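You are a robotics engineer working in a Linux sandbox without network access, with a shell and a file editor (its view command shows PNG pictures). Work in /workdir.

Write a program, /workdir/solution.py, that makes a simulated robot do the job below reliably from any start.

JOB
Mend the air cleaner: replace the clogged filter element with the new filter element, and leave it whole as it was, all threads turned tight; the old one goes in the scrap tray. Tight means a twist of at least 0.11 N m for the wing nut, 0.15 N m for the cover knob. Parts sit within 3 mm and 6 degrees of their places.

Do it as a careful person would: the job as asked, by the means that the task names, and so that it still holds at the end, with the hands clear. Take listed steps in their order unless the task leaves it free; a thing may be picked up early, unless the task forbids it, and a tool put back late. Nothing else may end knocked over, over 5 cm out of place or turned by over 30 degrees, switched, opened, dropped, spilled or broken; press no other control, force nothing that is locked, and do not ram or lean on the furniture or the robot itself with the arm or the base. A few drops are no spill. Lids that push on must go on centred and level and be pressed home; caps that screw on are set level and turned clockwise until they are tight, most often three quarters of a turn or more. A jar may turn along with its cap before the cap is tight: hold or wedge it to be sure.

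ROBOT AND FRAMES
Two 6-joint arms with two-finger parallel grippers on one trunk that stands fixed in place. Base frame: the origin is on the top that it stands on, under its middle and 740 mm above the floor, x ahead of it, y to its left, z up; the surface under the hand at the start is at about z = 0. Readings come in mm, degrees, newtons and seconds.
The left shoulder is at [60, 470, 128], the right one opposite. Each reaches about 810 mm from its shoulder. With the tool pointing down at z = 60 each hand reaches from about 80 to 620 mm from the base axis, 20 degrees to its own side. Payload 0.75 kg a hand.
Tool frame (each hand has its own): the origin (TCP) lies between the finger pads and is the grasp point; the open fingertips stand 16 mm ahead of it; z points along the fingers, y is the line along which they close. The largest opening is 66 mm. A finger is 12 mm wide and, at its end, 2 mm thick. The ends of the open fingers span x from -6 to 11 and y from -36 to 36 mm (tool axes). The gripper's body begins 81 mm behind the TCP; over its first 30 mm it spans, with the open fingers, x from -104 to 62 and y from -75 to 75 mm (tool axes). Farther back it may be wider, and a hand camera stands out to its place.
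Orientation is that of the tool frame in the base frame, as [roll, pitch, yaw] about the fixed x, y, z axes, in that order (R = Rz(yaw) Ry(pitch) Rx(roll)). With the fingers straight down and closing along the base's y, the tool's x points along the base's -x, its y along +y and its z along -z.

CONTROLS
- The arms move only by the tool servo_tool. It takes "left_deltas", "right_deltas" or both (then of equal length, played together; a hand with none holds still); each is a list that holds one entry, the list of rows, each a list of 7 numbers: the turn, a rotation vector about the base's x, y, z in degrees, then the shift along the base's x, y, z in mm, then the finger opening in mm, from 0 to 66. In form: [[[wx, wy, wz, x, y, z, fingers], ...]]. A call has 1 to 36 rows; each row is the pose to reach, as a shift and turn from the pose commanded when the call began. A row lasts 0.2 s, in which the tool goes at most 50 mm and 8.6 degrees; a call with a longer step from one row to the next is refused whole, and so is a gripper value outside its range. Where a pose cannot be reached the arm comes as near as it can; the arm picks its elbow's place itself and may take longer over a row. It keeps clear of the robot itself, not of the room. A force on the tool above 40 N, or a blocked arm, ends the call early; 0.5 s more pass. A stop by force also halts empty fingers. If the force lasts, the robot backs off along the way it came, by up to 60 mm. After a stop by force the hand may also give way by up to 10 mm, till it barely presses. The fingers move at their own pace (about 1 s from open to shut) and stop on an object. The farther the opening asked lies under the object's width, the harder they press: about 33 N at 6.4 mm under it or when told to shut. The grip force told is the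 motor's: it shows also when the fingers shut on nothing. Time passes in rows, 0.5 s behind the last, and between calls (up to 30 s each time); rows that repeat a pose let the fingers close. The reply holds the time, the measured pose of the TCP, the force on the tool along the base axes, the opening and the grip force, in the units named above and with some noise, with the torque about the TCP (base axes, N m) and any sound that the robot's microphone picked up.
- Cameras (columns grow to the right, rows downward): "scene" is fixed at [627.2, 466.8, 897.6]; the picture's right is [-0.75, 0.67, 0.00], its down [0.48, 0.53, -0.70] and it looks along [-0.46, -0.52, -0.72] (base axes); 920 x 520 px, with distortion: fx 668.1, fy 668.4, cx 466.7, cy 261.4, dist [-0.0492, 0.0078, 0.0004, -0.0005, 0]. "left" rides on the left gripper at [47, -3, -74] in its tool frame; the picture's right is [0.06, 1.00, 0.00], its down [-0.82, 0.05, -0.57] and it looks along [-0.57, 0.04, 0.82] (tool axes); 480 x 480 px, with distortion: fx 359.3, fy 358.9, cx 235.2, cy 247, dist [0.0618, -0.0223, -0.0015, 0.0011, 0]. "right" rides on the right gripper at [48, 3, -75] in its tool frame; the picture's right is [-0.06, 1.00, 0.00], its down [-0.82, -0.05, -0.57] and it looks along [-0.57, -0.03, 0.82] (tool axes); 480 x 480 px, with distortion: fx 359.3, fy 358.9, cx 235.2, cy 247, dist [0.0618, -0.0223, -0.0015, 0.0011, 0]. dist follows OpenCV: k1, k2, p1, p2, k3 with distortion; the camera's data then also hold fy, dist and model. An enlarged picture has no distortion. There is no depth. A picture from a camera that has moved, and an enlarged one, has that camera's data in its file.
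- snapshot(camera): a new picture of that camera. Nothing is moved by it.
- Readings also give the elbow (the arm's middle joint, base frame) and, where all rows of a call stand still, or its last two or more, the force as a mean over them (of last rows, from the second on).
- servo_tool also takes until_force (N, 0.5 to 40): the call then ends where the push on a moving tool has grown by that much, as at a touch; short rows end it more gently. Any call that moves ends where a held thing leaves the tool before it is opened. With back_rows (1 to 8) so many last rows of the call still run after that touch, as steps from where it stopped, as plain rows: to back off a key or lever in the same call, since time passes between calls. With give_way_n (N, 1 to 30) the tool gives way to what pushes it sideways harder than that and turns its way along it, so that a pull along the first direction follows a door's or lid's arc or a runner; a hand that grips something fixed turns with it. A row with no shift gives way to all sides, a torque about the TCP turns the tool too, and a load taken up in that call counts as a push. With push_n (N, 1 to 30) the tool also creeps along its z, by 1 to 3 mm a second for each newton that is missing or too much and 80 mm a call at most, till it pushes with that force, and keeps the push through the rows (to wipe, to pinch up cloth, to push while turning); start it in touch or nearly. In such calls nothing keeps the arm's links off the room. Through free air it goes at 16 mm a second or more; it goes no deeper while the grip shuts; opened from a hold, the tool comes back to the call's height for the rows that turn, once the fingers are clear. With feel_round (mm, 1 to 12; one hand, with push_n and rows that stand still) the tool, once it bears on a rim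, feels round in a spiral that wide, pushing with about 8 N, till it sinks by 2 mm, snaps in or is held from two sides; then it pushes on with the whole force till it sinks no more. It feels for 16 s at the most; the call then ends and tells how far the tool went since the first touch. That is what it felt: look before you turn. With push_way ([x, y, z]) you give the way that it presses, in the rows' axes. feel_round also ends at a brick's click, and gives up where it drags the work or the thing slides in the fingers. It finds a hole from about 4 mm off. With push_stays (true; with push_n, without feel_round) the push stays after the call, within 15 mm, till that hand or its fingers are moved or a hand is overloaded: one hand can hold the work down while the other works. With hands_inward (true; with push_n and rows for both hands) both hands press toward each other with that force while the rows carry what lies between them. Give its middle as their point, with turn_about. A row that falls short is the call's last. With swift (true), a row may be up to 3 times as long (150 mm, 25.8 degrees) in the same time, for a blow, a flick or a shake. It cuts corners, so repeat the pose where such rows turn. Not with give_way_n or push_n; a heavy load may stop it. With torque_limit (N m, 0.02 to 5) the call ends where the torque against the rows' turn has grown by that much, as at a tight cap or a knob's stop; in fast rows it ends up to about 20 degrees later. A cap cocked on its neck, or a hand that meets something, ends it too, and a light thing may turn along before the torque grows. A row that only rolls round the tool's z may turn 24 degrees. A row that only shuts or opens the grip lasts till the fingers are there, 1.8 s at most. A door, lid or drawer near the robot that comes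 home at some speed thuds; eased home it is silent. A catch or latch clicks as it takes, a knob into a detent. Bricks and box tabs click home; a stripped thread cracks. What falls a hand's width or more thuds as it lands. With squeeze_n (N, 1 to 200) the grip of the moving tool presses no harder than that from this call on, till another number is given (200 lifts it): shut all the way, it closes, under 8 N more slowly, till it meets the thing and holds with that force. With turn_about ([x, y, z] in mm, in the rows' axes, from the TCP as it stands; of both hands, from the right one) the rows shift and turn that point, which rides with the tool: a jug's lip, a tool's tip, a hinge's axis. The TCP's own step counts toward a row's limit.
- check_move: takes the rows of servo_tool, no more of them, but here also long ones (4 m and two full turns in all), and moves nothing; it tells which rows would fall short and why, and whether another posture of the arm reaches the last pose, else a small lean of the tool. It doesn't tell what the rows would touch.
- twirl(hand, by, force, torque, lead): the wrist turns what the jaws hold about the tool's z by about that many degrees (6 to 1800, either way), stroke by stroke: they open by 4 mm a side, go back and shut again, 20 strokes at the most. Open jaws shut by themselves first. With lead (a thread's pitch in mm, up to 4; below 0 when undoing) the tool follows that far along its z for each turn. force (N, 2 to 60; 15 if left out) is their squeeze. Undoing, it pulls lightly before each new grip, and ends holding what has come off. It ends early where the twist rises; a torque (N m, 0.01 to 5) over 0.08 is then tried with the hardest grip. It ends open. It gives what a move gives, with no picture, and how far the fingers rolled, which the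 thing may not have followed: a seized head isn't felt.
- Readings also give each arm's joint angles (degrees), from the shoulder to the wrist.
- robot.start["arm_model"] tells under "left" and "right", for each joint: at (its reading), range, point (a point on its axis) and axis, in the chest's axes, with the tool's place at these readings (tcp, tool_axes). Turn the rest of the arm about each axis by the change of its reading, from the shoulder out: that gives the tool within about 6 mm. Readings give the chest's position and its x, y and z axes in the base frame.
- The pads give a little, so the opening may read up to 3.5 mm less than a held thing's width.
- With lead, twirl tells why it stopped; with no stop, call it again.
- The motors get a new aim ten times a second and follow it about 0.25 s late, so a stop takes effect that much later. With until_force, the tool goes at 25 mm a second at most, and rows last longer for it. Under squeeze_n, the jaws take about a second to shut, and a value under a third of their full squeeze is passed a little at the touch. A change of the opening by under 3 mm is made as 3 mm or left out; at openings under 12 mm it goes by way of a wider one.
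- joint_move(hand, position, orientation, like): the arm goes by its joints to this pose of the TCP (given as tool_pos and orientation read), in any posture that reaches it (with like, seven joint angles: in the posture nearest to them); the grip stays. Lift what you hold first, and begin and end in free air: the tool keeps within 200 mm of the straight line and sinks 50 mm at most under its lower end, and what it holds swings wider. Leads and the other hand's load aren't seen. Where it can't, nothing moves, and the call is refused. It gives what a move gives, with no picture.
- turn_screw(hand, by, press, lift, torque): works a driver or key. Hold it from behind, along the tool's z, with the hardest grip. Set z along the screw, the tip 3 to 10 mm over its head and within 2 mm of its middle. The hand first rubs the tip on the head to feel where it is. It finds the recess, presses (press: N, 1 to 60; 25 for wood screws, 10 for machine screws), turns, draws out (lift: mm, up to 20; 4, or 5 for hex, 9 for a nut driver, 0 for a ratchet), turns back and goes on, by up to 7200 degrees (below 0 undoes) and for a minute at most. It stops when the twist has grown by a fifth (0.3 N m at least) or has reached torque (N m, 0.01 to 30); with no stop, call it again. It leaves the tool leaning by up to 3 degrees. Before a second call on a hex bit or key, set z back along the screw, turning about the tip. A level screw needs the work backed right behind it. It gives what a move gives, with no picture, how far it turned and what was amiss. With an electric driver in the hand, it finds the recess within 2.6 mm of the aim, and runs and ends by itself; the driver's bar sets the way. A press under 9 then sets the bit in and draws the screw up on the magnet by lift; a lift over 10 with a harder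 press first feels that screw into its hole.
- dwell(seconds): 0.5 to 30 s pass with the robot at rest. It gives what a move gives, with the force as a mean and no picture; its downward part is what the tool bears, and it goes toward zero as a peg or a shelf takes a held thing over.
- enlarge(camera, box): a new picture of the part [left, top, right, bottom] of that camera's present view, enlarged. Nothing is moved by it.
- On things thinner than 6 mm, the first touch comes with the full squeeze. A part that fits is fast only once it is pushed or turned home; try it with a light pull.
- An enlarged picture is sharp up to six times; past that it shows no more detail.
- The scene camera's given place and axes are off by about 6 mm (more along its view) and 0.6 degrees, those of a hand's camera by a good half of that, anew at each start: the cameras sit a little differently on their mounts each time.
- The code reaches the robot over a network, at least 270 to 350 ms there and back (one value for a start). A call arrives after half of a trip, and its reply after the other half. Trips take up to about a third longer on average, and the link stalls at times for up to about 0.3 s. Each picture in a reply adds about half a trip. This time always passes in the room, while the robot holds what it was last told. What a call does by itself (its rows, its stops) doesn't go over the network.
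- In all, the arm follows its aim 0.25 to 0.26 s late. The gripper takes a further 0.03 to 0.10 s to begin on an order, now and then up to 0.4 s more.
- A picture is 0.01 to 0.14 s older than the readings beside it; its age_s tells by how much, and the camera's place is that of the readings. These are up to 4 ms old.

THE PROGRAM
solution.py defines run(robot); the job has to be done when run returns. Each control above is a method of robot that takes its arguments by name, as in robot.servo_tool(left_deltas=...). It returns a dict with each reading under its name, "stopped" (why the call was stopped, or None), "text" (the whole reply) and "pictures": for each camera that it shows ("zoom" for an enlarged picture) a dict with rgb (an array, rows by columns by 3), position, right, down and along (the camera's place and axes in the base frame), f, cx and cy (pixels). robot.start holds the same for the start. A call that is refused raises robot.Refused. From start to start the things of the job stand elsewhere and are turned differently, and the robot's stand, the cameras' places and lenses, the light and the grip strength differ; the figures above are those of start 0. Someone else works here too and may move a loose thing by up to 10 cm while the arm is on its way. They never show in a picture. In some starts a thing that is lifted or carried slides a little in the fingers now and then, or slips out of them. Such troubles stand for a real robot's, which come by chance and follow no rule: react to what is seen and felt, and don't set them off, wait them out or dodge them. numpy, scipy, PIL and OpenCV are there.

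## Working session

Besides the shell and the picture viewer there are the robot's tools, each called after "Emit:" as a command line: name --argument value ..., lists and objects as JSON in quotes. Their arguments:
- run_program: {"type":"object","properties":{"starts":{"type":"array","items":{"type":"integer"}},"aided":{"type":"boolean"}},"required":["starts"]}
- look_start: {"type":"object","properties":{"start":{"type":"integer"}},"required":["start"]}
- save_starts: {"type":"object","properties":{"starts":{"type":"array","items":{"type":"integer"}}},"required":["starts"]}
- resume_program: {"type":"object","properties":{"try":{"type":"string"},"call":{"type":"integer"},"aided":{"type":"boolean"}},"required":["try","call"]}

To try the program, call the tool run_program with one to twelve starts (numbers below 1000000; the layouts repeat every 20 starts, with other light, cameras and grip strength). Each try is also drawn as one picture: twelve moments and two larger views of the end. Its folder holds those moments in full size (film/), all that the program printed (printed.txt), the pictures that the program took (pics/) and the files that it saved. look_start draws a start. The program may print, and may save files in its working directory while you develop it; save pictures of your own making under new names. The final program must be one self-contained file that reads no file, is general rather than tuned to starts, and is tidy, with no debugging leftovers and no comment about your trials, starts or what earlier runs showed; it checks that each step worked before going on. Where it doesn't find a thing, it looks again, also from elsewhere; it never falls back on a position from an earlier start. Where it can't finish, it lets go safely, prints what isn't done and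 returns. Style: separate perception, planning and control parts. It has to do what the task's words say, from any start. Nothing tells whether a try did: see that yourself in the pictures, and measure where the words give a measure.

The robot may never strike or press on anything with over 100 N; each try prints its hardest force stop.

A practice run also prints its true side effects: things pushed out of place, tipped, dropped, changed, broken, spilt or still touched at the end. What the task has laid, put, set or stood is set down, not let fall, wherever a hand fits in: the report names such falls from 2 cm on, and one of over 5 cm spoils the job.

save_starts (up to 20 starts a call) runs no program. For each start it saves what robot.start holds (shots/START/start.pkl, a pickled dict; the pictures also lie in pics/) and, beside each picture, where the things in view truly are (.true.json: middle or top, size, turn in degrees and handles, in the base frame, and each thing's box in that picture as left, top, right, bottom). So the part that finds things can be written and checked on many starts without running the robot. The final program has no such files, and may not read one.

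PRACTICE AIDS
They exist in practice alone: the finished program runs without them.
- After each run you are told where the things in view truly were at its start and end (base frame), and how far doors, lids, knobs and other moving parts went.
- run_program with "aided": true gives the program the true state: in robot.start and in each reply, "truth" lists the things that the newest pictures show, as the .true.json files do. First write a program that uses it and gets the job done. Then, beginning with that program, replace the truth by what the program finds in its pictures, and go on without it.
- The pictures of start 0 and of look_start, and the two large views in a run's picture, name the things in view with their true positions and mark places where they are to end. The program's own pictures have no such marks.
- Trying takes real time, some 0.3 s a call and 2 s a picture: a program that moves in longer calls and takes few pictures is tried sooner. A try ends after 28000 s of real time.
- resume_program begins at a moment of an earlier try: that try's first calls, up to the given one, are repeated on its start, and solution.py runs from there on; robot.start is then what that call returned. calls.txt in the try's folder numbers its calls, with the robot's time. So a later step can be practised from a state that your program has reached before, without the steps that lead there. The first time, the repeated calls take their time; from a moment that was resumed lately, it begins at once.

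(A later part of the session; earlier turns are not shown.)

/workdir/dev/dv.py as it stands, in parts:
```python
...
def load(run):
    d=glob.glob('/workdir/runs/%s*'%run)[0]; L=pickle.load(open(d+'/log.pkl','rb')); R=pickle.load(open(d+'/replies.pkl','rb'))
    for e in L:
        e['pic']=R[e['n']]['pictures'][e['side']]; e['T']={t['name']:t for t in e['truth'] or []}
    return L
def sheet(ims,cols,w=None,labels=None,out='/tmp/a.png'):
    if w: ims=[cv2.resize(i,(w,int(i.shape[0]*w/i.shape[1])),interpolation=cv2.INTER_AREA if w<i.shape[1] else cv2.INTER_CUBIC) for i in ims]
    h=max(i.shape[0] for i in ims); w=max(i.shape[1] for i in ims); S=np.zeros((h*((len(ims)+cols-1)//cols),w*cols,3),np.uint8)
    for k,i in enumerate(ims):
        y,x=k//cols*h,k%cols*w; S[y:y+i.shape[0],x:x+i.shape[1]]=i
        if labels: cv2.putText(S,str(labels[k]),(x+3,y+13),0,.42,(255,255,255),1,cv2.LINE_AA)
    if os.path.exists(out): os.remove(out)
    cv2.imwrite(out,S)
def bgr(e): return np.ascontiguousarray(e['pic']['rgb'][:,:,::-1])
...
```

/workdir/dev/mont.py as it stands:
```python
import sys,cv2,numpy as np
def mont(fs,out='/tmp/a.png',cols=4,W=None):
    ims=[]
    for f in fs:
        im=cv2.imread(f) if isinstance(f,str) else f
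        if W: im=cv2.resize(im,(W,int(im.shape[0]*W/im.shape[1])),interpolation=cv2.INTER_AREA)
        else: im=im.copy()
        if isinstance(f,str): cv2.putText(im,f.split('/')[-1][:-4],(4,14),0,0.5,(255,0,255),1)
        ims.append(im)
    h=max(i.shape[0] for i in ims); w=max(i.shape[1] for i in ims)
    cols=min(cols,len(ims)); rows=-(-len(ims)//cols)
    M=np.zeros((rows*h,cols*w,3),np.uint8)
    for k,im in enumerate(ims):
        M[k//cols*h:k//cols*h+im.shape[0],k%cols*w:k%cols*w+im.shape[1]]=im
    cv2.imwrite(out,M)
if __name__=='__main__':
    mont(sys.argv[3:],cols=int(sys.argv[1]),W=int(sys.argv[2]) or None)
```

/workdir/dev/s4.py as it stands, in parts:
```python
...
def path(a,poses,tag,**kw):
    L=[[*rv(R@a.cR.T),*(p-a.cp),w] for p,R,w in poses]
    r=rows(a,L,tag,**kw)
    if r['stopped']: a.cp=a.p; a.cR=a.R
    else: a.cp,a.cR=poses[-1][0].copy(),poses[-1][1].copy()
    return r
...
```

```bash
cd /workdir; cat src/f_arm.py; cat dev/hook.py dev/dv.py dev/build.sh
```

```text
class Arm:
    """Moves one hand in true coordinates, against the errors of its readings and the friction of its joints.

    A joint sticks while its aim leads it by between sag - slack and sag + slack degrees.
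    """

    def __init__(self, robot, side):
        self.robot, self.side = robot, side
        self.chain = Chain(robot.start, side)
        self.shoulder = self.chain.points[1]
        self._note(robot.start)
        self.sag = np.array([0, -0.3, -0.2, 0, -0.8, 0])
        self.slack = np.array([0.18, 0.72, 0.42, 0.1, 0.22, 0.2])
        self.strain = np.zeros(6)
        self.way = 0
        self.drag = {1: [6.0], 0: [0.0], -1: [4.0]}
        self.command = downward(self.read[:3, 3], 0) if tilt_of(self.read) < 2 else self.read
        self.opening = self.width
        self.errors = np.zeros(13)
        self.told_mount = inverse(self.read) @ View(robot.start["pictures"][side]).told
        self.mount = self.told_mount
        self.gains = None

    def _note(self, reply):
        def reading(name):
            return np.array(reply[f"{self.side}_{name}"], float)

        axes = Rotation.from_euler("xyz", reading("orientation"), degrees=True).as_matrix()
        self.read = pose(reading("tool_pos"), axes) @ PADS
        self.angles = self.chain.solve(self.read, reading("joint angles")[JOINTS])
        self.width = float(reading("width"))
        self.force = reading("contact_force")
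        self.torque = reading("torque")
        self.stopped = reply["stopped"]

    def true_pose(self, angles, errors=None):
        """The hand's true pose at joint angles as they are read."""
        errors = self.errors if errors is None else errors
        hand = nudged(self.chain.forward(angles + errors[:6])[0], errors[6:9])
        return hand @ pose([*errors[9:11], 0], turn([*errors[11:13], 0]))

    @property
    def hand(self):
        return self.true_pose(self.angles)

    def fit_errors(self, sightings):
        """Explain sightings (joint angles, true pose) by offsets of the joints, the base and the hand."""
        spread = np.r_[[3] * 6, 25, 25, 3, 1, 1, 0.3, 0.3]

        def misses(errors):
            gaps = [gap(self.true_pose(angles, errors), true) for angles, true in sightings]
            return np.r_[np.ravel(gaps / np.repeat([0.3, 0.12], 3)), errors / spread]

        self.errors = least_squares(misses, self.errors, loss="soft_l1", f_scale=2, x_scale=spread).x

    def _angles_for(self, hand, guess):
        """Joint angles, as they will read, for a true pose."""
        plain = hand @ inverse(pose([*self.errors[9:11], 0], turn([*self.errors[11:13], 0])))
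        return self.chain.solve(nudged(plain, -self.errors[6:9]), guess + self.errors[:6]) - self.errors[:6]

    def _aim(self, angles):
        return self.chain.forward(angles)[0]

    def _lag(self):
        return self.chain.solve(self.command, self.angles) - self.angles

    def play(self, commands, **options):
        """Run through commanded poses. Tells whether the rows ran to their end."""
        rows, last = [], self.command @ inverse(PADS)
        for command in commands:
            step = gap(last, command @ inverse(PADS))
            count = int(max(norm(step[:3]) / 48, norm(step[3:]) / 8.4)) + 1
            rows += [nudged(last, step * (k + 1) / count) for k in range(count)]
            last = rows[-1]
        for first in range(0, len(rows), 36):
            start = self.command @ inverse(PADS)
            deltas = [[*np.roll(gap(start, row), 3).tolist(), float(self.opening)] for row in rows[first:first + 36]]
            self._note(self.robot.servo_tool(**{f"{self.side}_deltas": [deltas]}, **options))
            self.command = rows[first:first + 36][-1] @ PADS
            if self.stopped:
                self.command = self._aim(self.angles + np.clip(0, self.sag - self.slack, self.sag + self.slack))
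                self.way, self.strain = 0, np.zeros(6)
                return False
        return True

    def _follow(self, hands, **options):
        """Go through true poses, leading each joint by its friction."""
        commands, angles = [], self.angles
        for hand in hands:
            earlier, angles = angles, self._angles_for(hand, angles)
            ways = np.clip((angles - earlier) / 0.06, -1, 1)
            commands.append(self._aim(angles + self.sag + ways * self.slack + self.strain))
        return self.play(commands, **options), angles - self.angles

    def travel(self, *hands, opening=None):
        """Go through free air by way of these poses, never swinging the camera's view round by the back."""
        self.opening = self.opening if opening is None else opening
        self.way, self.strain = 0, np.zeros(6)
        path = [self.hand]
        for end in hands:
            start = path[-1]
            leans = [inverse(downward(p[:3, 3], heading_of(p))) @ p for p in (start, end)]
            lean = gap(*leans)[3:]
            swing = heading_of(end) - heading_of(start)
            count = int(max(norm(end[:3, 3] - start[:3, 3]) / 30, (abs(swing) + norm(lean)) / 7)) + 1
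            path += [downward(start[:3, 3] * (1 - share) + end[:3, 3] * share, heading_of(start) + swing * share)
                     @ nudged(leans[0], np.r_[0, 0, 0, lean * share]) for share in np.arange(1, count + 1) / count]
        return self._follow(path[1:])[0]

    def step(self, shift):
        """A short move up or down. What the joints fall short by is added to the next steps the same way."""
        shift = np.r_[shift, np.zeros(6 - len(shift))]
        if np.sign(shift[2]) != self.way:
            self.way, self.strain = int(np.sign(shift[2])), np.zeros(6)
        count = int(max(norm(shift[:3]) / 12, norm(shift[3:]) / 5)) + 1
        done, short = self._follow([nudged(self.hand, shift * (k + 1) / count) for k in range(count)])
        if done:
            self.strain = self.strain + 0.6 * np.clip(short, -1.5, 1.5)
        return done

    def _free_step(self, shift):
        """A step through free air, which shows the joints' present sag and the force of their friction."""
        if self.step(shift):
            self.sag, self.strain = self.sag + self.strain, np.zeros(6)
            self.drag[self.way] = self.drag[self.way][-6:] + [-self.way * self.force[2]]

    def resistance(self):
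        """The force against the present rise or descent, beyond the friction of the joints."""
        return -self.way * self.force[2] - np.median(self.drag[self.way])

    def glide(self, target, longest=7.0, force=5.0):
        """Rise or sink to a pose in steps that each make up for the sideways error of the last.

        Returns how far short of the target's height the hand was held up by that force, or 0.
        """
        way = int(np.sign(target[2, 3] - self.hand[2, 3]))
        for count in range(60):
            error = gap(self.hand, target)
            left = error[2] * way
            if left < 0.7:
                return 0.0
            if count and self.resistance() > force:
                break
            length = left / np.ceil(left / longest)
            if not self.step(np.r_[np.clip(error[:2], -3, 3), way * length, np.clip(0.3 * error[3:5], -0.3, 0.3),
                                   np.clip(error[5], -3, 3)]):
                break
        return max(0.0, (target[2, 3] - self.hand[2, 3]) * way)

    def hover(self, target, height, opening=None):
        """Come down to a height over the target, with the hand set true, ready to glide."""
        self.travel(nudged(target, [0, 0, height + 21]), opening=opening)
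        for above in (14, 7, 0):
            error = gap(self.hand, nudged(target, [0, 0, height + above]))
            self._free_step(np.r_[error[:2], min(error[2], -3), error[3:] * (1 if above else 0.5)])

    def rise(self, z):
        """Go straight up through free air."""
        if z > self.hand[2, 3] + 5:
            self._free_step([0, 0, z - self.hand[2, 3]])

    def relax(self):
        """Stop pushing on whatever the hand touches."""
        self.way, self.strain = 0, np.zeros(6)
        self.play([self._aim(self.angles + self.sag)])

    def grip(self, opening, squeeze=200):
        self.opening = opening
        self.play([self.command], squeeze_n=squeeze)

    def roll(self, axis, angle, rise=0.0, **options):
        """Turn the hand about an upright axis, anticlockwise as seen from above."""
        self.way, self.strain = 0, np.zeros(6)
        start, count = self.hand, int(abs(angle) / 7.5) + 1
        return self._follow([
            pose(axis + turn([0, 0, angle * share]) @ (start[:3, 3] - axis) + [0, 0, rise * share],
                 start[:3, :3] @ turn([0, 0, -angle * share]))
            for share in np.arange(1, count + 1) / count], **options)[0]

    def look(self):
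        """A picture from the hand's camera, and the true pose of that camera."""
        view = View(self.robot.snapshot(camera=self.side)["pictures"][self.side], self.gains)
        self.gains = view.gains
        self.read = view.told @ inverse(self.told_mount)
        self.angles = self.chain.solve(self.read, self.angles)
        return view, self.hand @ self.mount


# ---- dev hook ----
import pickle as _pk, sys as _sys
np.set_printoptions(precision=2, suppress=True, linewidth=200)
LOG=[]; _F=open('dev.txt','w'); RESUME=None; CUTAT=-1
def say(*a):
    print(' '.join(' '.join(str(x).split()) for x in a),file=_F,flush=True)
class Spy:
    def __init__(s,robot):
        s.r=robot; s.start=robot.start; s.Refused=robot.Refused; s.n=0; s.t=0; s.old=[]
        if RESUME:
            import glob
            rec=_pk.load(open(glob.glob('/workdir/runs/%s*/replies.pkl'%RESUME[0])[0],'rb')); s.start=rec[0]; s.old=rec[1:RESUME[1]+1]
        s.rec=[s.start]; s.truth=s.start.get('truth',[]); s.known={t['name']:t for t in s.truth}; SPY[:]=[s]
    def __getattr__(s,name):
        def f(**kw):
            if s.n==CUTAT and not CUT: CUT.append(1); say('===== cut'); raise Cut()
            r=s.old[s.n] if s.n<len(s.old) else getattr(s.r,name)(**kw)
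            s.n+=1; s.rec.append(r)
            if 'truth' in r and r.get('pictures'): s.truth=r['truth']; s.known.update({t['name']:t for t in s.truth})
            s.t=r.get('time',s.t); s.last=r
            return r
        return f
SPY=[]; CUT=[]
class Cut(BaseException): pass
def truth(robot,name):
    for t in robot.known.values():
        if name in t['name']: return t
def tr(robot,*names):
    for t in robot.truth:
        if any(n in t['name'] for n in names): say('   TRUE',t['name'],t.get('centre'),'yaw',t['yaw'],'tilt',t.get('tilt'),t.get('foot_top_z'))
_play=Arm.play
def play(s,rows,**o):
    ok=_play(s,rows,**o); T=s.hand; f=_sys._getframe(1); st=[]
    while f and len(st)<4 and f.f_code.co_name not in('run','<module>'):
        if f.f_code.co_name not in('step','_follow'): st.append(f.f_code.co_name)
        f=f.f_back
    snd=[l for l in s.robot.last['text'].split('\n') if l and not l.startswith(('left_','right_','chest','time','stops so','stopped')) and 'joints allow' not in l]
    say(s.robot.n,'t%.0f'%s.robot.t,s.side[0],'<'.join(st[:3]),np.round(T[:3,3],1),'h%.0f'%heading_of(T),'tl%.1f'%tilt_of(T),'lag',np.round(s._lag()[[1,2,4]],1),'F',np.round(s.force).astype(int),'Tz',s.torque[2],'w',s.width,(s.stopped or '')[:110],snd or '')
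    return ok
Arm.play=play
_look=Arm.look
def look(s):
    v,c=_look(s); f=_sys._getframe(1)
    LOG.append(dict(n=s.robot.n,side=s.side,truth=s.robot.last.get('truth'),camera=c,mount=s.mount,tool=s.hand,read=s.read,width=s.width,by=f.f_code.co_name,tag=TAG[0],gains=v.gains))
    return v,c
TAG=['']
Arm.look=look
def save(): _pk.dump(LOG,open('log.pkl','wb')); _pk.dump(SPY[0].rec,open('replies.pkl','wb'))
"""dev helpers on top of src"""
import sys,glob,json,pickle,os
sys.path.insert(0,'/workdir/dev')
for f in sorted(glob.glob('/workdir/src/[a-y]_*.py')): exec(compile(open(f).read(),f,'exec'),globals())
np.set_printoptions(precision=2, suppress=True, linewidth=200)
from mont import mont
def pic(f):
    d=json.load(open(f[:-4]+'.json')); d['rgb']=cv2.imread(f)[:,:,::-1].copy(); return d
def overlay(view,pieces,hidden=None,S=2,reach=3,box=None):
    im=cv2.resize(np.clip(view.rgb,0,255).astype(np.uint8)[:,:,::-1].copy(),None,fx=S,fy=S,interpolation=cv2.INTER_CUBIC)
    hidden=np.zeros_like(view.outside) if hidden is None else hidden
    e=visible_edges(view,pieces,[k for k,p in enumerate(pieces) if p.colour],hidden)
    if len(e.piece):
        o=edge_offsets(view,pieces,e,reach)
        for p,n,d in zip(e.pixel,e.normal,o):
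            q=lambda x: tuple(np.round(((x+.5)*S-.5)*8).astype(int))
            if np.isfinite(d): cv2.line(im,q(p),q(p+n*d*4),(0,255,255),1,cv2.LINE_AA,3)
            cv2.circle(im,q(p),8,(255,0,255) if np.isfinite(d) else (255,255,0),-1,cv2.LINE_AA,3)
    if box is not None: im=im[box[1]*S:box[3]*S,box[0]*S:box[2]*S]
    return im
def bundle(items,make,p0,sp,spv,rounds=(6,3,2,2),verbose=True):
    """items: list of (view,ctx,hidden); make(p,ctx,v)->pieces. Shared p, per-view v."""
    p0=np.array(p0,float); p=p0.copy(); sp=np.array(sp,float); spv=np.array(spv,float); V=[np.zeros(len(spv)) for _ in items]; n=len(p)
    for reach in rounds:
        H=np.diag(sp**-2.); g=-(p-p0)/sp**2; st=[]
        for k,(view,ctx,hid) in enumerate(items):
            hid=np.zeros_like(view.outside) if hid is None else hid
            f=fit_outlines(view,lambda v:make(p,ctx,v),spv,(20,12,8,4,reach) if reach==rounds[0] else (reach,),hid,V[k]); V[k]=f.values; st.append(f)
            if f.count<20: continue
            P=make(p,ctx,V[k]); e=visible_edges(view,P,[k for k,x in enumerate(P) if x.colour],hid); o=edge_offsets(view,P,e,reach); s=np.isfinite(o)
            first=np.cumsum([0]+[len(x.points) for x in P])[e.piece]
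            def out(x):
                c=view.pixels(np.vstack([q.points for q in make(x[:n],ctx,x[n:])])); sh=e.share[:,None]
                return np.sum((c[first+e.start]*(1-sh)+c[first+e.end]*sh-e.pixel)*e.normal,1)[s]
            x=np.r_[p,V[k]]; J=np.array([out(x+.02*d)/.02 for d in np.eye(len(x))]).T; w=1/(1+(o[s]/(reach/3))**2)**2
            A=J.T*w@J; b=J.T*w@o[s]; A[n:,n:]+=np.diag(spv**-2.); b[n:]-=V[k]/spv**2
            Ai=np.linalg.inv(A[n:,n:]); H+=A[:n,:n]-A[:n,n:]@Ai@A[n:,:n]; g+=b[:n]-A[:n,n:]@Ai@b[n:]
        p=p+np.linalg.solve(H,g)
        if verbose: print('p',p,'err %.3f sup %.2f'%(np.median([f.error for f in st]),np.median([f.support for f in st])))
    if verbose: print('sd',np.sqrt(np.diag(np.linalg.inv(H))))
    return p,V,st
def toolpose(r,side): return pose(r[side+'_tool_pos'],Rotation.from_euler('xyz',r[side+'_orientation'],degrees=True).as_matrix())
def load(run):
    d=glob.glob('/workdir/runs/%s*'%run)[0]; L=pickle.load(open(d+'/log.pkl','rb')); R=pickle.load(open(d+'/replies.pkl','rb'))
    for e in L:
        e['pic']=R[e['n']]['pictures'][e['side']]; e['T']={t['name']:t for t in e['truth'] or []}
    return L
def sheet(ims,cols,w=None,labels=None,out='/tmp/a.png'):
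    if w: ims=[cv2.resize(i,(w,int(i.shape[0]*w/i.shape[1])),interpolation=cv2.INTER_AREA if w<i.shape[1] else cv2.INTER_CUBIC) for i in ims]
    h=max(i.shape[0] for i in ims); w=max(i.shape[1] for i in ims); S=np.zeros((h*((len(ims)+cols-1)//cols),w*cols,3),np.uint8)
    for k,i in enumerate(ims):
        y,x=k//cols*h,k%cols*w; S[y:y+i.shape[0],x:x+i.shape[1]]=i
        if labels: cv2.putText(S,str(labels[k]),(x+3,y+13),0,.42,(255,255,255),1,cv2.LINE_AA)
    if os.path.exists(out): os.remove(out)
    cv2.imwrite(out,S)
def bgr(e): return np.ascontiguousarray(e['pic']['rgb'][:,:,::-1])
def ortho(e,P,z,rx,ry,S=6,plane=None):
    """picture rectified on the level z of pose P, with 10 mm grid ticks"""
    v=View(e['pic'],e['gains']); xs=np.arange(-rx,rx,1/S); ys=np.arange(ry,-ry,-1/S); X,Y=np.meshgrid(xs,ys)
    pts=np.c_[X.ravel(),Y.ravel(),np.full(X.size,z)] if plane is None else np.c_[X.ravel(),np.zeros(X.size),Y.ravel()+z]
    px=v.pixels(carried(inverse(e['camera'])@P,pts)).reshape(*X.shape,2).astype(np.float32)
    im=np.clip(cv2.remap(v.rgb,px,None,cv2.INTER_CUBIC),0,255).astype(np.uint8)[:,:,::-1].copy()
    for x in range(-int(rx)//5*5,int(rx)+1,5):
        for y in range(-int(ry)//5*5,int(ry)+1,5): cv2.circle(im,(int((x+rx)*S),int((ry-y)*S)),2 if x%10==0 and y%10==0 else 1,(255,0,255) if x and y else (0,255,255),-1)
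    return im
cd /workdir; cat src/[a-y]_*.py "$@" > solution.py
```

```bash
cd /workdir; cat dev/x5.py; echo ------; cat dev/x7.py; echo ------; cat dev/x8.py; echo -----; cat dev/t_shape.py; cat dev/replay.py
```

```text
def calibrate(a,C,H,sg):
    S=[]
    for k,(h,d,z) in enumerate(((H,90,215),(H+25*sg,180,180),(H-25*sg,170,180),(H-65*sg,40,190),(H+70*sg,25,185),(H,20,172))):
        a.travel(downward(C[:3,3]-along(h)*d+[0,0,z],h),way=0); v,cam=a.look()
        if k==0:
            f=fit_outlines(v,lambda x:placed(fingers(a.width),inverse(nudged(a.told_mount,x))),[3,3,3,.3,.3,.3],(25,25,12,6,3,2)); a.mount=nudged(a.told_mount,f.values); say('mount',f)
        hid=v.paint(placed(fingers(a.width),inverse(a.mount)),3)>=0; T=a.tool
        f=fit_outlines(v,lambda x:placed(stack(COVER,KNOB),inverse(nudged(T,x)@a.mount)@C),[10,10,10,3,3,3],(50,40,30,20,12,6,3,2)[0 if k==0 else 3:],hid)
        S.append((a.read,a.chain.solve(a.read,a.angles),nudged(T,f.values))); a.fit_errors(S); say('sight',f,a.errors)
def run(robot):
    robot=Spy(robot)
    try:
        C=upright(truth(robot,'cover')['centre'][:2]+[0],90); N=truth(robot,'new')
        sg=1 if N['centre'][1]>0 else -1; H=-90*sg; c=C[:3,3]
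        a=Arm(robot,'left' if sg>0 else 'right'); b=Arm(robot,'right' if sg>0 else 'left')
        b.travel(downward([200,-sg*380,250],0),way=0); a.travel(downward([220,sg*330,250],0),way=0)
        calibrate(a,C,H,sg)
        spots={KNOB.name:(120,40),NUT.name:(110,110),WASHER.name:(110,180),SEAL.name:(35,150),COVER.name:(120,300),SLEEVE.name:(-110,125),OLD_ELEMENT.name:(40,260)}
        def spot(p): return c+[spots[p.name][0],spots[p.name][1]*sg,0]
        def at(p,z,h=H): return downward(np.array(p)+[0,0,z],h)@pose([-PAD_MIDDLE,0,0])
        def see(t,*n): TAG[0]=t; a.look(); tr(robot,*n)
        def park(p,tag):
            a.rise(132+p.hold); see('held '+p.name,tag)
            a.travel(at(spot(p),132+p.hold)); a.hover(at(spot(p),p.hold),30); see('held '+p.name,tag); r=a.glide(at(spot(p),p.hold-5),force=4); say('down',r,a.tool[2,3]-p.hold)
            a.relax(); a.grip(p.opening); a.rise(a.tool[2,3]+50); see('parked '+p.name,tag); a.rise(130)
            a.travel(at(spot(p)-along(H+30*sg)*40,125,H+30*sg),opening=66); see('parked '+p.name); a.rise(165)
        def unscrew(p,tag,pitch,first):
            lo,hi=(-90,90)
            a.hover(at(c,p.seat+p.hold),max(35,122+16-p.seat-p.hold),p.opening); see('over '+p.name)
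            turned=0
            for k in range(24):
                a.glide(at(c,p.seat+p.hold+pitch*turned/360,lo)); a.grip(0)
                if k in(0,6): see('on '+p.name)
                a.play(a.roll_rows(a.command,180,0,pitch/2)); turned+=180
                if k>=first:
                    T=a.tool; r=a.glide(nudged(T,[0,0,5]),longest=2,steer=False); say('pull',turned,r); see('pull '+p.name,tag)
                    if r==0: break
                a.relax()
                a.play([(a.command,p.opening)]+a.roll_rows(a.command,-180,p.opening)); a.rise(a.tool[2,3]+9)
            a.glide(at(c,STUD_TIP+8+p.hold,hi)); a.travel(at(c,132+p.hold))
        unscrew(KNOB,'knob',1,9); park(KNOB,'knob')
        def off(p,tag):
            a.travel(at(c,165),opening=p.opening); a.hover(at(c,p.seat+p.hold),max(30,122+16-p.seat-p.hold),p.opening); see('over '+p.name)
            say('glide',a.glide(at(c,p.seat+p.hold))); a.grip(0,p.squeeze); see('on '+p.name)
            say('lift',a.glide(at(c,STUD_TIP+8+p.hold),longest=8,force=9)); park(p,tag)
        off(COVER,'cleaner cover'); a.travel(at(c,165))
        unscrew(NUT,'wing',1.25,7); park(NUT,'wing')
        off(WASHER,'wide'); off(SEAL,'seal'); off(SLEEVE,'foam'); off(OLD_ELEMENT,'clog')
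        for h,d,z in ((H,0,150),(H,60,170),(H+50*sg,30,160)):
            a.travel(at(c-along(h)*d,z,h)); see('bare')
    finally: save()
------
RESUME=('018',586); CUTAT=586
def calibrate(a,C,H,sg):
    S=[]
    for k,(h,d,z) in enumerate(((H,90,215),(H+25*sg,180,180),(H-25*sg,170,180),(H-65*sg,40,190),(H+70*sg,25,185),(H,20,172))):
        a.travel(downward(C[:3,3]-along(h)*d+[0,0,z],h),way=0); v,cam=a.look()
        if k==0:
            f=fit_outlines(v,lambda x:placed(fingers(a.width),inverse(nudged(a.told_mount,x))),[3,3,3,.3,.3,.3],(25,25,12,6,3,2)); a.mount=nudged(a.told_mount,f.values); say('mount',f)
        hid=v.paint(placed(fingers(a.width),inverse(a.mount)),3)>=0; T=a.tool
        f=fit_outlines(v,lambda x:placed(stack(COVER,KNOB),inverse(nudged(T,x)@a.mount)@C),[10,10,10,3,3,3],(50,40,30,20,12,6,3,2)[0 if k==0 else 3:],hid)
        S.append((a.read,a.chain.solve(a.read,a.angles),nudged(T,f.values))); a.fit_errors(S); say('sight',f,a.errors)
def run(robot):
    robot=Spy(robot)
    try:
        C=upright(truth(robot,'cover')['centre'][:2]+[0],90); N=truth(robot,'new')
        sg=1 if N['centre'][1]>0 else -1; H=-90*sg; c=C[:3,3]
        a=Arm(robot,'left' if sg>0 else 'right'); b=Arm(robot,'right' if sg>0 else 'left')
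        b.travel(downward([200,-sg*380,250],0),way=0); a.travel(downward([220,sg*330,250],0),way=0)
        calibrate(a,C,H,sg)
        spots={KNOB.name:(120,40),NUT.name:(110,110),WASHER.name:(110,180),SEAL.name:(35,150),COVER.name:(120,300),SLEEVE.name:(-110,125),OLD_ELEMENT.name:(40,260)}
        def spot(p): return c+[spots[p.name][0],spots[p.name][1]*sg,0]
        def at(p,z,h=H): return downward(np.array(p)+[0,0,z],h)@pose([-PAD_MIDDLE,0,0])
        def see(t,*n): TAG[0]=t; a.look(); tr(robot,*n)
        def park(p,tag):
            a.rise(132+p.hold); see('held '+p.name,tag)
            a.travel(at(spot(p),132+p.hold)); a.hover(at(spot(p),p.hold),30); see('held '+p.name,tag); r=a.glide(at(spot(p),p.hold-5),force=4); say('down',r,a.tool[2,3]-p.hold)
            a.relax(); a.grip(p.opening); a.rise(a.tool[2,3]+50); see('parked '+p.name,tag); a.rise(130)
            a.travel(at(spot(p)-along(H+30*sg)*40,125,H+30*sg),opening=66); see('parked '+p.name); a.rise(165)
        def unscrew(p,tag,pitch,first):
            lo,hi=(-90,90)
            a.hover(at(c,p.seat+p.hold),max(35,122+16-p.seat-p.hold),p.opening); see('over '+p.name)
            turned=0
            for k in range(24):
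                a.glide(at(c,p.seat+p.hold+pitch*turned/360,lo)); a.grip(0)
                if k in(0,6): see('on '+p.name)
                a.play(a.roll_rows(a.command,180,0,pitch/2)); turned+=180
                if k>=first:
                    T=a.tool; r=a.glide(nudged(T,[0,0,5]),longest=2,steer=False); say('pull',turned,r); see('pull '+p.name,tag)
                    if r==0: break
                a.relax()
                a.play([(a.command,p.opening)]+a.roll_rows(a.command,-180,p.opening)); a.rise(a.tool[2,3]+9)
            a.glide(at(c,STUD_TIP+8+p.hold,hi)); a.travel(at(c,132+p.hold))
        unscrew(KNOB,'knob',1,9); park(KNOB,'knob')
        def off(p,tag):
            a.travel(at(c,165),opening=p.opening); a.hover(at(c,p.seat+p.hold),max(30,122+16-p.seat-p.hold),p.opening); see('over '+p.name)
            say('glide',a.glide(at(c,p.seat+p.hold))); a.grip(0,p.squeeze); see('on '+p.name)
            say('lift',a.glide(at(c,STUD_TIP+8+p.hold),longest=8,force=9)); park(p,tag)
        off(COVER,'cleaner cover'); a.travel(at(c,165))
        unscrew(NUT,'wing',1.25,7); park(NUT,'wing')
        off(WASHER,'wide'); off(SEAL,'seal'); off(SLEEVE,'foam'); off(OLD_ELEMENT,'clog')
        for h,d,z in ((H,0,150),(H,60,170),(H+50*sg,30,160)):
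            a.travel(at(c-along(h)*d,z,h)); see('bare')
        say('=====')
        def pick(p,tag,yaw=None):
            t=truth(robot,tag); P=np.r_[t['centre'][:2],0]; h=H if yaw is None else H+wrapped(t['yaw']-H,180)
            a.rise(165); a.travel(at(P,165,h),opening=p.opening); a.hover(at(P,p.hold,h),45); see('over2 '+p.name); a.glide(at(P,p.hold,h)); a.grip(0,p.squeeze); a.rise(132+p.hold); see('held '+p.name,tag)
        def put(p,tag,extra=4):
            a.travel(at(c,140+p.hold)); a.hover(at(c,STUD_TIP+p.hold),14); see('gate '+p.name,tag)
            say('gate',a.glide(at(c,STUD_TIP+2+p.hold),longest=4),a.glide(at(c,max(STUD_TIP-6,p.seat)+p.hold),longest=2,force=4))
            r=a.glide(at(c,p.seat+p.hold-extra),longest=6,force=5); say('seat',r,a.tool[2,3]-p.hold-p.seat); see('seated '+p.name,tag)
        def leave(p,tag):
            a.relax(); a.grip(p.opening); a.glide(at(c,max(165,p.seat+p.hold+50),heading_of(a.tool)),longest=20); see('left '+p.name,tag)
        def screw(p,tag,limit):
            turned=0
            for k in range(20):
                n=a.roll_rows(a.command,-180,0,-1,pace=15)
                ok=a.play(n,torque_limit=limit); see('turn '+p.name,tag)
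                if not ok: break
                if k<2:
                    T=a.tool; r=a.glide(nudged(T,[0,0,4]),longest=2,steer=False,force=4); say('pull',r); 
                    if r==0: a.glide(nudged(T,[0,0,-4]),longest=2,force=4)
                a.relax(); z=max(p.seat+p.hold,p.seat+p.hold+6-k*.55)
                a.play([(a.command,p.opening)]+a.roll_rows(a.command,90-heading_of(a.tool),p.opening)); a.rise(z+12)
                a.glide(at(c,z,90),level=True); a.grip(0)
        for p,tag,y in ((NEW_ELEMENT,'new',1),(SLEEVE,'foam',1),(SEAL,'seal',None),(WASHER,'wide',None)):
            pick(p,tag,y); put(p,tag); leave(p,tag)
        pick(NUT,'wing',1); H0=H; H=90; at=lambda p,z,h=90: downward(np.array(p)+[0,0,z],h)@pose([-PAD_MIDDLE,0,0])
        put(NUT,'wing'); screw(NUT,'wing',0.2); leave(NUT,'wing')
    except Cut:
        p=SLEEVE; E=np.r_[truth(robot,'new')['centre'][:2],0]; rng=np.random.default_rng(0)
        def lead(d):
            J=a.chain.forward(a.angles)[1]; r=np.linalg.lstsq(J,np.r_[d/norm(d),0,0,0],rcond=1e-6)[0]
            return J@(np.array([.12,.8,.55,0,.3,0])*np.clip(r/0.04,-1,1))
        def wiggle(size,press=3.0):
            base=nudged(a._resting(0),[0,0,-press]); rows=[]; last=np.zeros(3)
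            for k in range(1,33):
                s_=k/32; r=size*min(s_*1.2,(1-s_)*6); x=r*along(45*k); rows.append((nudged(nudged(base,lead(x-last+[0,0,-.1])),np.r_[x,0,0,1.2*np.sin(k*1.3)*(k<31)]),a.opening)); last=x
            a.play(rows); a.way=0
        for m in ('wiggle','feel'):
          for off in ((0,0),(1.5,0),(0,-1.5),(-1.5,1.5),(0,2.5),(-2.5,0),(2,-2)):
            a.glide(at(E,72+p.hold+25),force=9); T=at(E+[*off,0],72+p.hold); a.hover(T,12); r=a.glide(nudged(T,[0,0,-8]),longest=4,force=4); n=0
            while r>2 and n<2:
                n+=1
                if m=='wiggle': wiggle(2.5+n*0.7)
                else:
                    a.play([(a.command,a.opening)]*2,push_n=5,feel_round=4); say('TEXT',robot.last['text'][-420:]); a.command=a._resting(-1); a.way=0
                    a.play([(nudged(a.command,[0,0,-4]),a.opening)],until_force=0.5)
                r=a.glide(nudged(T,[0,0,-8]),longest=4,force=4,steer=False)
            say('RESULT',m,off,n,round(r,1)); see('x','foam','new')
    finally: save()
------
def run(robot):
    robot=Spy(robot)
    try:
        c=np.r_[truth(robot,'cover')['centre'][:2],0]; N=truth(robot,'new'); sg=1 if N['centre'][1]>0 else -1; H=-90*sg
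        a=Arm(robot,'left' if sg>0 else 'right'); b=Arm(robot,'right' if sg>0 else 'left')
        b.travel(downward([200,-sg*380,250],0)); a.travel(downward([220,sg*330,250],0))
        for k in range(14):
            p,h=((c+[0,0,165],H),(c+[0,0,165],-H),(c+[100,sg*200,90],H),(c+[0,0,165],-H),(c+[0,0,165],-H),(c+[10,sg*180,80],H+40),(c+[0,0,165],H))[k%7]
            T=downward(p,h)
            if k%7!=4: a.rise(200); a.travel(downward(np.r_[p[:2],205],h))
            else: a.roll(c,-180*sg); a.roll(c,180*sg)
            a.hover(T,14); e0=gap(a.hand,T); a.glide(nudged(T,[0,0,7])); e1=gap(a.hand,T); a.glide(T); e=gap(a.hand,T)
            a.glide(nudged(T,[0,0,-4]),longest=2); e2=gap(a.hand,T); a.relax(); e3=gap(a.hand,T); a.glide(nudged(T,[0,0,3]),longest=2); e4=gap(a.hand,T)
            say('RES',k%7,*np.r_[e0,e1,e,e2,e3,e4].round(2))
    finally: save()
-----
from dv import *
L=load('023'); which=sys.argv[1:]
def ngon(n,r,z,ph=0): a=np.radians(ph+np.arange(n)*360/n); return np.c_[r*np.cos(a),r*np.sin(a),np.full(n,float(z))]
def knob(p): return [block('black',18,18,0,6)]+[Piece('black',np.vstack([ngon(6,r,z,ph) for r,z in((p[0]-p[1],p[2]),(p[0],p[2]+p[3]),(p[0],22-p[4]),(p[0]-p[5],22))])) for ph in(0,30)]
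def nut(p):
    w=np.array([[p[2]+a*p[4]*np.cos(p[6]/10)-b*p[5]*np.sin(p[6]/10),y*p[7],p[3]+a*p[4]*np.sin(p[6]/10)+b*p[5]*np.cos(p[6]/10)] for a in(-1,1) for b in(-1,1) for y in(-1,1)])
    return [block('grey',p[0],p[0],0,p[1],.5),Piece('grey',w),Piece('grey',w*[-1,1,1])]
def elem(col): return lambda p:[block(None,83,45,0,4),block(None,80,42,4,42),block(col,p[0],p[1],46-p[2],46,p[3])]
M=dict(knob=('cover knob',knob,[18,2,6,2,2,2],[1,2,2,2,2,2]),nut=('wing nut',nut,[16,9,12,11,7,3,7,1.5],[.5,1,2,2,2,2,2,.5]),
 washer=('wide washer',lambda p:[block('yellow',p[0],p[0],0,p[1],p[2])],[35,4,.5],[.5,.3,.3]),seal=('sealing washer',lambda p:[block('blue',p[0],p[0],0,p[1],p[2])],[28,8,1],[.5,.3,.5]),
 new=('new filter element',elem('orange'),[83,45,4,1],[1,1,1,.5]),old=('clogged filter element',elem('brown'),[83,45,4,1],[1,1,1,.5]),
 sleeve=('foam sleeve',lambda p:[block('grey',p[0],p[1],0,34,p[2])],[96,58,.5],[1,1,.5]))
ims=[]
for key in which:
    name,shape,p0,sp=M[key]; items=[]
    for e in L:
        t=e['T'].get(name)
        if not t or not(e['tag'].split(' ')[0] in('parked','over2','held') ): continue
        z=t['foot_top_z'][0]; held=z>5
        if held and name not in e['tag']: continue
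        if key=='sleeve' and held: continue
        P=upright([*t['centre'][:2],z],t['yaw']); v=View(e['pic'],e['gains']); mount=inverse(PADS)@e['mount']
        hid=v.paint(placed(fingers(e['width']),inverse(mount)),3)>=0
        q=carried(inverse(e['camera'])@P,[0,0,5]); px=v.pixels(q[None])[0]
        if q[2]>230 or px.min()<30 or px.max()>450 or hid[int(px[1]),int(px[0])]: continue
        items.append((v,(inverse(e['camera']),P,held),hid))
    def make(p,ctx,x): return placed(shape(p),ctx[0]@nudged(ctx[1],x*([1,1,1,1,1,1] if ctx[2] else [1,1,.4,.2,.2,1])))
    print(key,len(items)); p,V,st=bundle(items,make,p0,sp,[1,1,1,1,1,3],rounds=(6,3,2,2),verbose=False); print(p,[(round(f.support,2),round(f.error,2)) for f in st]); print(np.array(V).T)
    for (v,ctx,hid),x in list(zip(items,V))[:4]:
        P=make(p,ctx,x); q=v.pixels(np.vstack([a.points for a in P])); c=(q.max(0)+q.min(0))/2; r=int((q.max(0)-q.min(0)).max()/2+12); im=overlay(v,P,hid,S=3)
        ims.append(cv2.resize(cv2.getRectSubPix(im,(6*r,6*r),tuple(c*3)),(350,350),interpolation=cv2.INTER_AREA))
sheet(ims,4)
import re,pickle,glob,numpy as np
def replay(run,patch=None,src=None):
    d=glob.glob('/workdir/runs/%s*'%run)[0]; n=len(pickle.load(open(d+'/replies.pkl','rb')))-1
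    G={}; exec(open(src or d+'/solution.py').read().replace("open('dev.txt','w')","open('/tmp/dev.txt','w')"),G); G['RESUME']=(run,n); G['save']=lambda:None
    if patch: patch(G)
    class R: start={}; Refused=type('Refused',(Exception,),{})
    G['run'](R()); return G
```

View /workdir/start0/pics/000_scene.png

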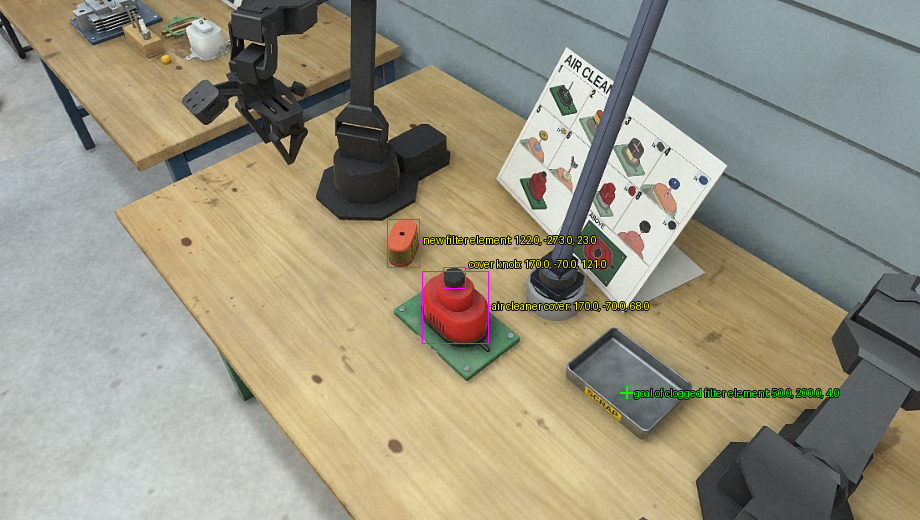

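```bash
cd /workdir/dev; cat > /tmp/l.py <<'E'
import sys; sys.path.insert(0,'/workdir/dev')
from dv import *
L=load('023')
print(len(L)); print([(i,e['tag'][:14]) for i,e in enumerate(L)])
E
python3 /tmp/l.py; python3 t_shape.py new old sleeve
```

```text
151
[(0, ''), (1, ''), (2, ''), (3, ''), (4, ''), (5, ''), (6, 'over cover kno'), (7, 'on cover knob'), (8, 'on cover knob'), (9, 'pull cover kno'), (10, 'pull cover kno'), (11, 'pull cover kno'), (12, 'held cover kno'), (13, 'held cover kno'), (14, 'parked cover k'), (15, 'parked cover k'), (16, 'over cover'), (17, 'on cover'), (18, 'held cover'), (19, 'held cover'), (20, 'parked cover'), (21, 'parked cover'), (22, 'over wing nut'), (23, 'on wing nut'), (24, 'on wing nut'), (25, 'pull wing nut'), (26, 'pull wing nut'), (27, 'pull wing nut'), (28, 'pull wing nut'), (29, 'pull wing nut'), (30, 'pull wing nut'), (31, 'held wing nut'), (32, 'held wing nut'), (33, 'parked wing nu'), (34, 'parked wing nu'), (35, 'over wide wash'), (36, 'on wide washer'), (37, 'held wide wash'), (38, 'held wide wash'), (39, 'parked wide wa'), (40, 'parked wide wa'), (41, 'over sealing w'), (42, 'on sealing was'), (43, 'held sealing w'), (44, 'held sealing w'), (45, 'parked sealing'), (46, 'parked sealing'), (47, 'over foam slee'), (48, 'on foam sleeve'), (49, 'held foam slee'), (50, 'held foam slee'), (51, 'parked foam sl'), (52, 'parked foam sl'), (53, 'over clogged f'), (54, 'on clogged fil'), (55, 'held clogged f'), (56, 'held clogged f'), (57, 'parked clogged'), (58, 'parked clogged'), (59, 'bare'), (60, 'bare'), (61, 'bare'), (62, 'over2 new filt'), (63, 'held new filte'), (64, 'gate new filte'), (65, 'seated new fil'), (66, 'left new filte'), (67, 'over2 foam sle'), (68, 'held foam slee'), (69, 'gate foam slee'), (70, 'seated foam sl'),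 (71, 'left foam slee'), (72, 'over2 sealing '), (73, 'held sealing w'), (74, 'gate sealing w'), (75, 'seated sealing'), (76, 'left sealing w'), (77, 'over2 wide was'), (78, 'held wide wash'), (79, 'gate wide wash'), (80, 'seated wide wa'), (81, 'left wide wash'), (82, 'over2 wing nut'), (83, 'held wing nut'), (84, 'gate wing nut'), (85, 'seated wing nu'), (86, 'turn wing nut'), (87, 'turn wing nut'), (88, 'turn wing nut'), (89, 'turn wing nut'), (90, 'turn wing nut'), (91, 'turn wing nut'), (92, 'turn wing nut'), (93, 'turn wing nut'), (94, 'turn wing nut'), (95, 'turn wing nut'), (96, 'turn wing nut'), (97, 'x'), (98, 'tips'), (99, 'tips'), (100, 'tips'), (101, 'tips'), (102, 'tips'), (103, 'tips'), (104, 'tips'), (105, 'tips'), (106, 'x'), (107, 'tips'), (108, 'tips'), (109, 'tips'), (110, 'tips'), (111, 'x'), (112, 'tips'), (113, 'tips'), (114, 'tips'), (115, 'tips'), (116, 'tips'), (117, 'tips'), (118, 'tips'), (119, 'tips'), (120, 'tips'), (121, 'x'), (122, 'x'), (123, 'x'), (124, 'x'), (125, 'x'), (126, 'over2 cover'), (127, 'held cover'), (128, 'x'), (129, 'left cover'), (130, 'over2 cover kn'), (131, 'held cover kno'), (132, 'x'), (133, 'turn'), (134, 'turn'), (135, 'turn'), (136, 'turn'), (137, 'turn'), (138, 'turn'), (139, 'turn'), (140, 'turn'), (141, 'turn'), (142, 'turn'), (143, 'turn'), (144, 'turn'), (145, 'turn'), (146, 'x'), (147, 'x'), (148, 'x'), (149, 'x'), (150, 'left cover kno')]
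new 4
[83.7  45.64  5.17  0.79] [(np.float64(1.0), 0.11), (np.float64(1.0), 0.17), (np.float64(1.0), 0.12), (np.float64(0.96), 0.21)]
[[-1.5  -0.55 -1.52 -0.25]
 [-0.89  1.76 -0.2  -0.11]
 [ 0.24 -0.32 -0.53  0.02]
 [ 0.11 -0.32  0.01 -0.46]
 [-0.25 -0.07 -0.37  0.73]
 [-0.39  1.77 -0.59  0.36]]
old 4
[83.42 45.56  4.87  1.13] [(np.float64(0.96), 0.25), (np.float64(0.92), 0.22), (np.float64(0.85), 0.2), (np.float64(0.79), 0.28)]
[[ 0.18 -1.55 -0.86 -1.2 ]
 [ 0.12  0.79  0.99  1.73]
 [-0.49 -0.86 -0.31  0.02]
 [-0.66 -0.73  0.1  -0.16]
 [ 0.25 -0.33 -0.14 -0.31]
 [ 0.18 -0.38 -0.09 -0.29]]
sleeve 4
[96.9  58.47  0.16] [(np.float64(1.0), 0.14), (np.float64(1.0), 0.21), (np.float64(0.7), 0.16), (np.float64(1.0), 0.17)]
[[-1.08 -1.17 -1.99 -1.47]
 [-0.68 -0.76 -0.08 -0.44]
 [-0.39  0.6   0.78 -0.21]
 [ 0.1   0.05 -0.17 -0.08]
 [-0.14  0.19 -0.04 -0.12]
 [-0.05 -0.23 -0.54 -0.09]]
```

View /tmp/a.png

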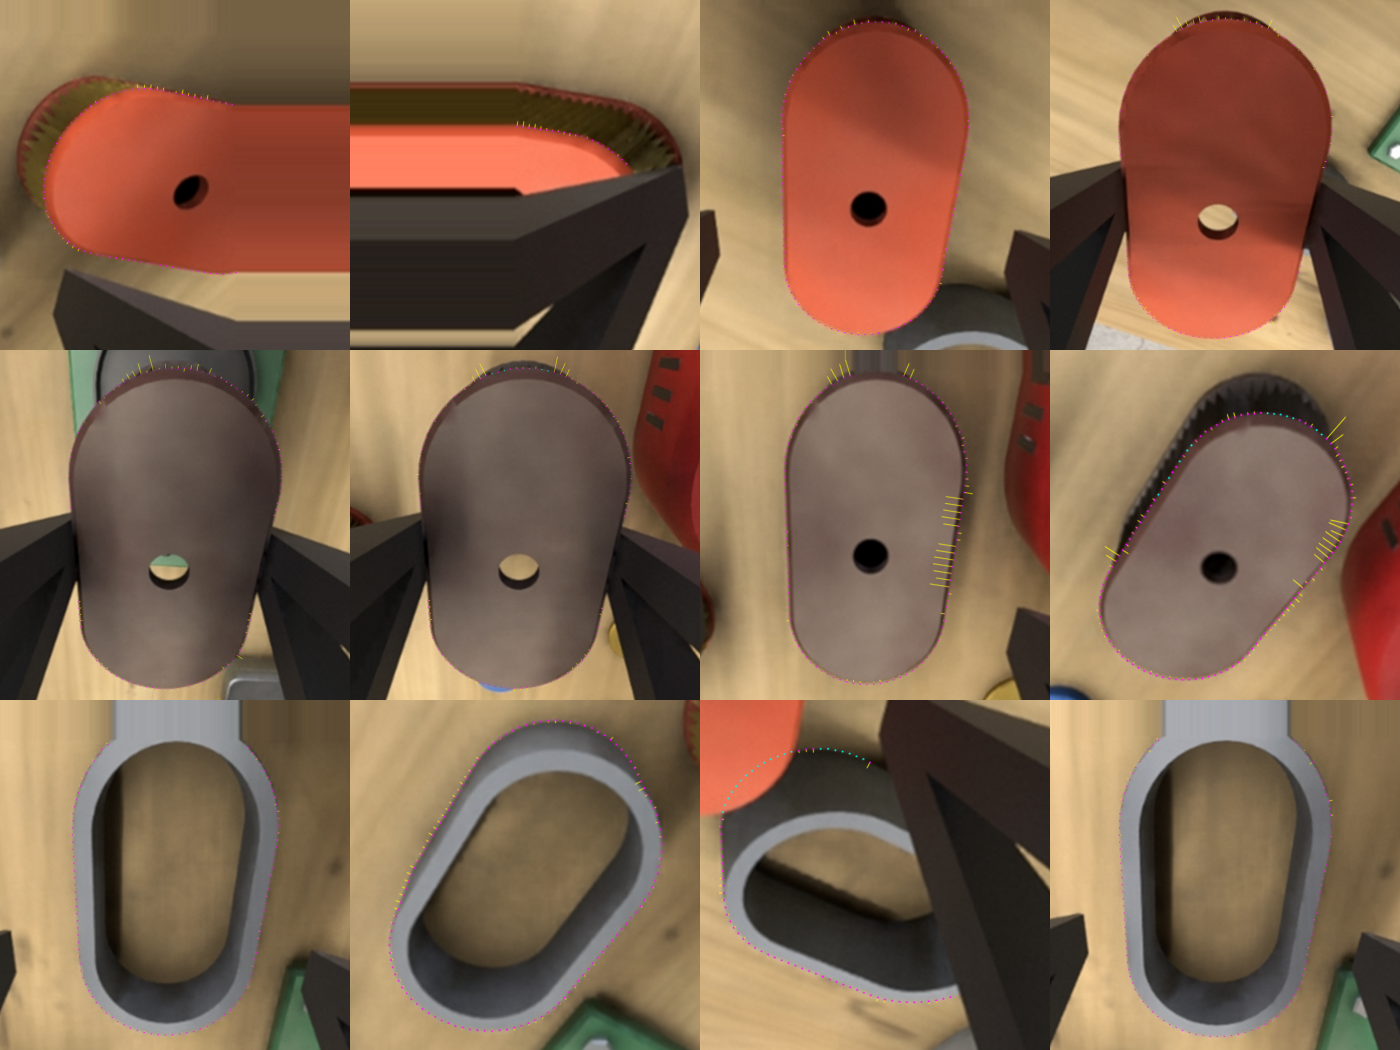

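```bash
cd /workdir/dev; cat > /tmp/l.py <<'E'
import sys; sys.path.insert(0,'/workdir/dev')
from dv import *
L=load('023')
ix=[6,7,12,14, 16,18,20,22, 23,31,33,35, 36,37,39,41, 43,45,47,60]
sheet([bgr(L[i]) for i in ix],5,320,[str(i)+L[i]['tag'] for i in ix])
ix=[62,63,64,65,66,71,74,75,76,79,80,81,82,84,85,96,127,129,131,150]
sheet([bgr(L[i]) for i in ix],5,320,[str(i)+L[i]['tag'] for i in ix],out='/tmp/b.png')
E
python3 /tmp/l.py
```

```text
(no output)
```

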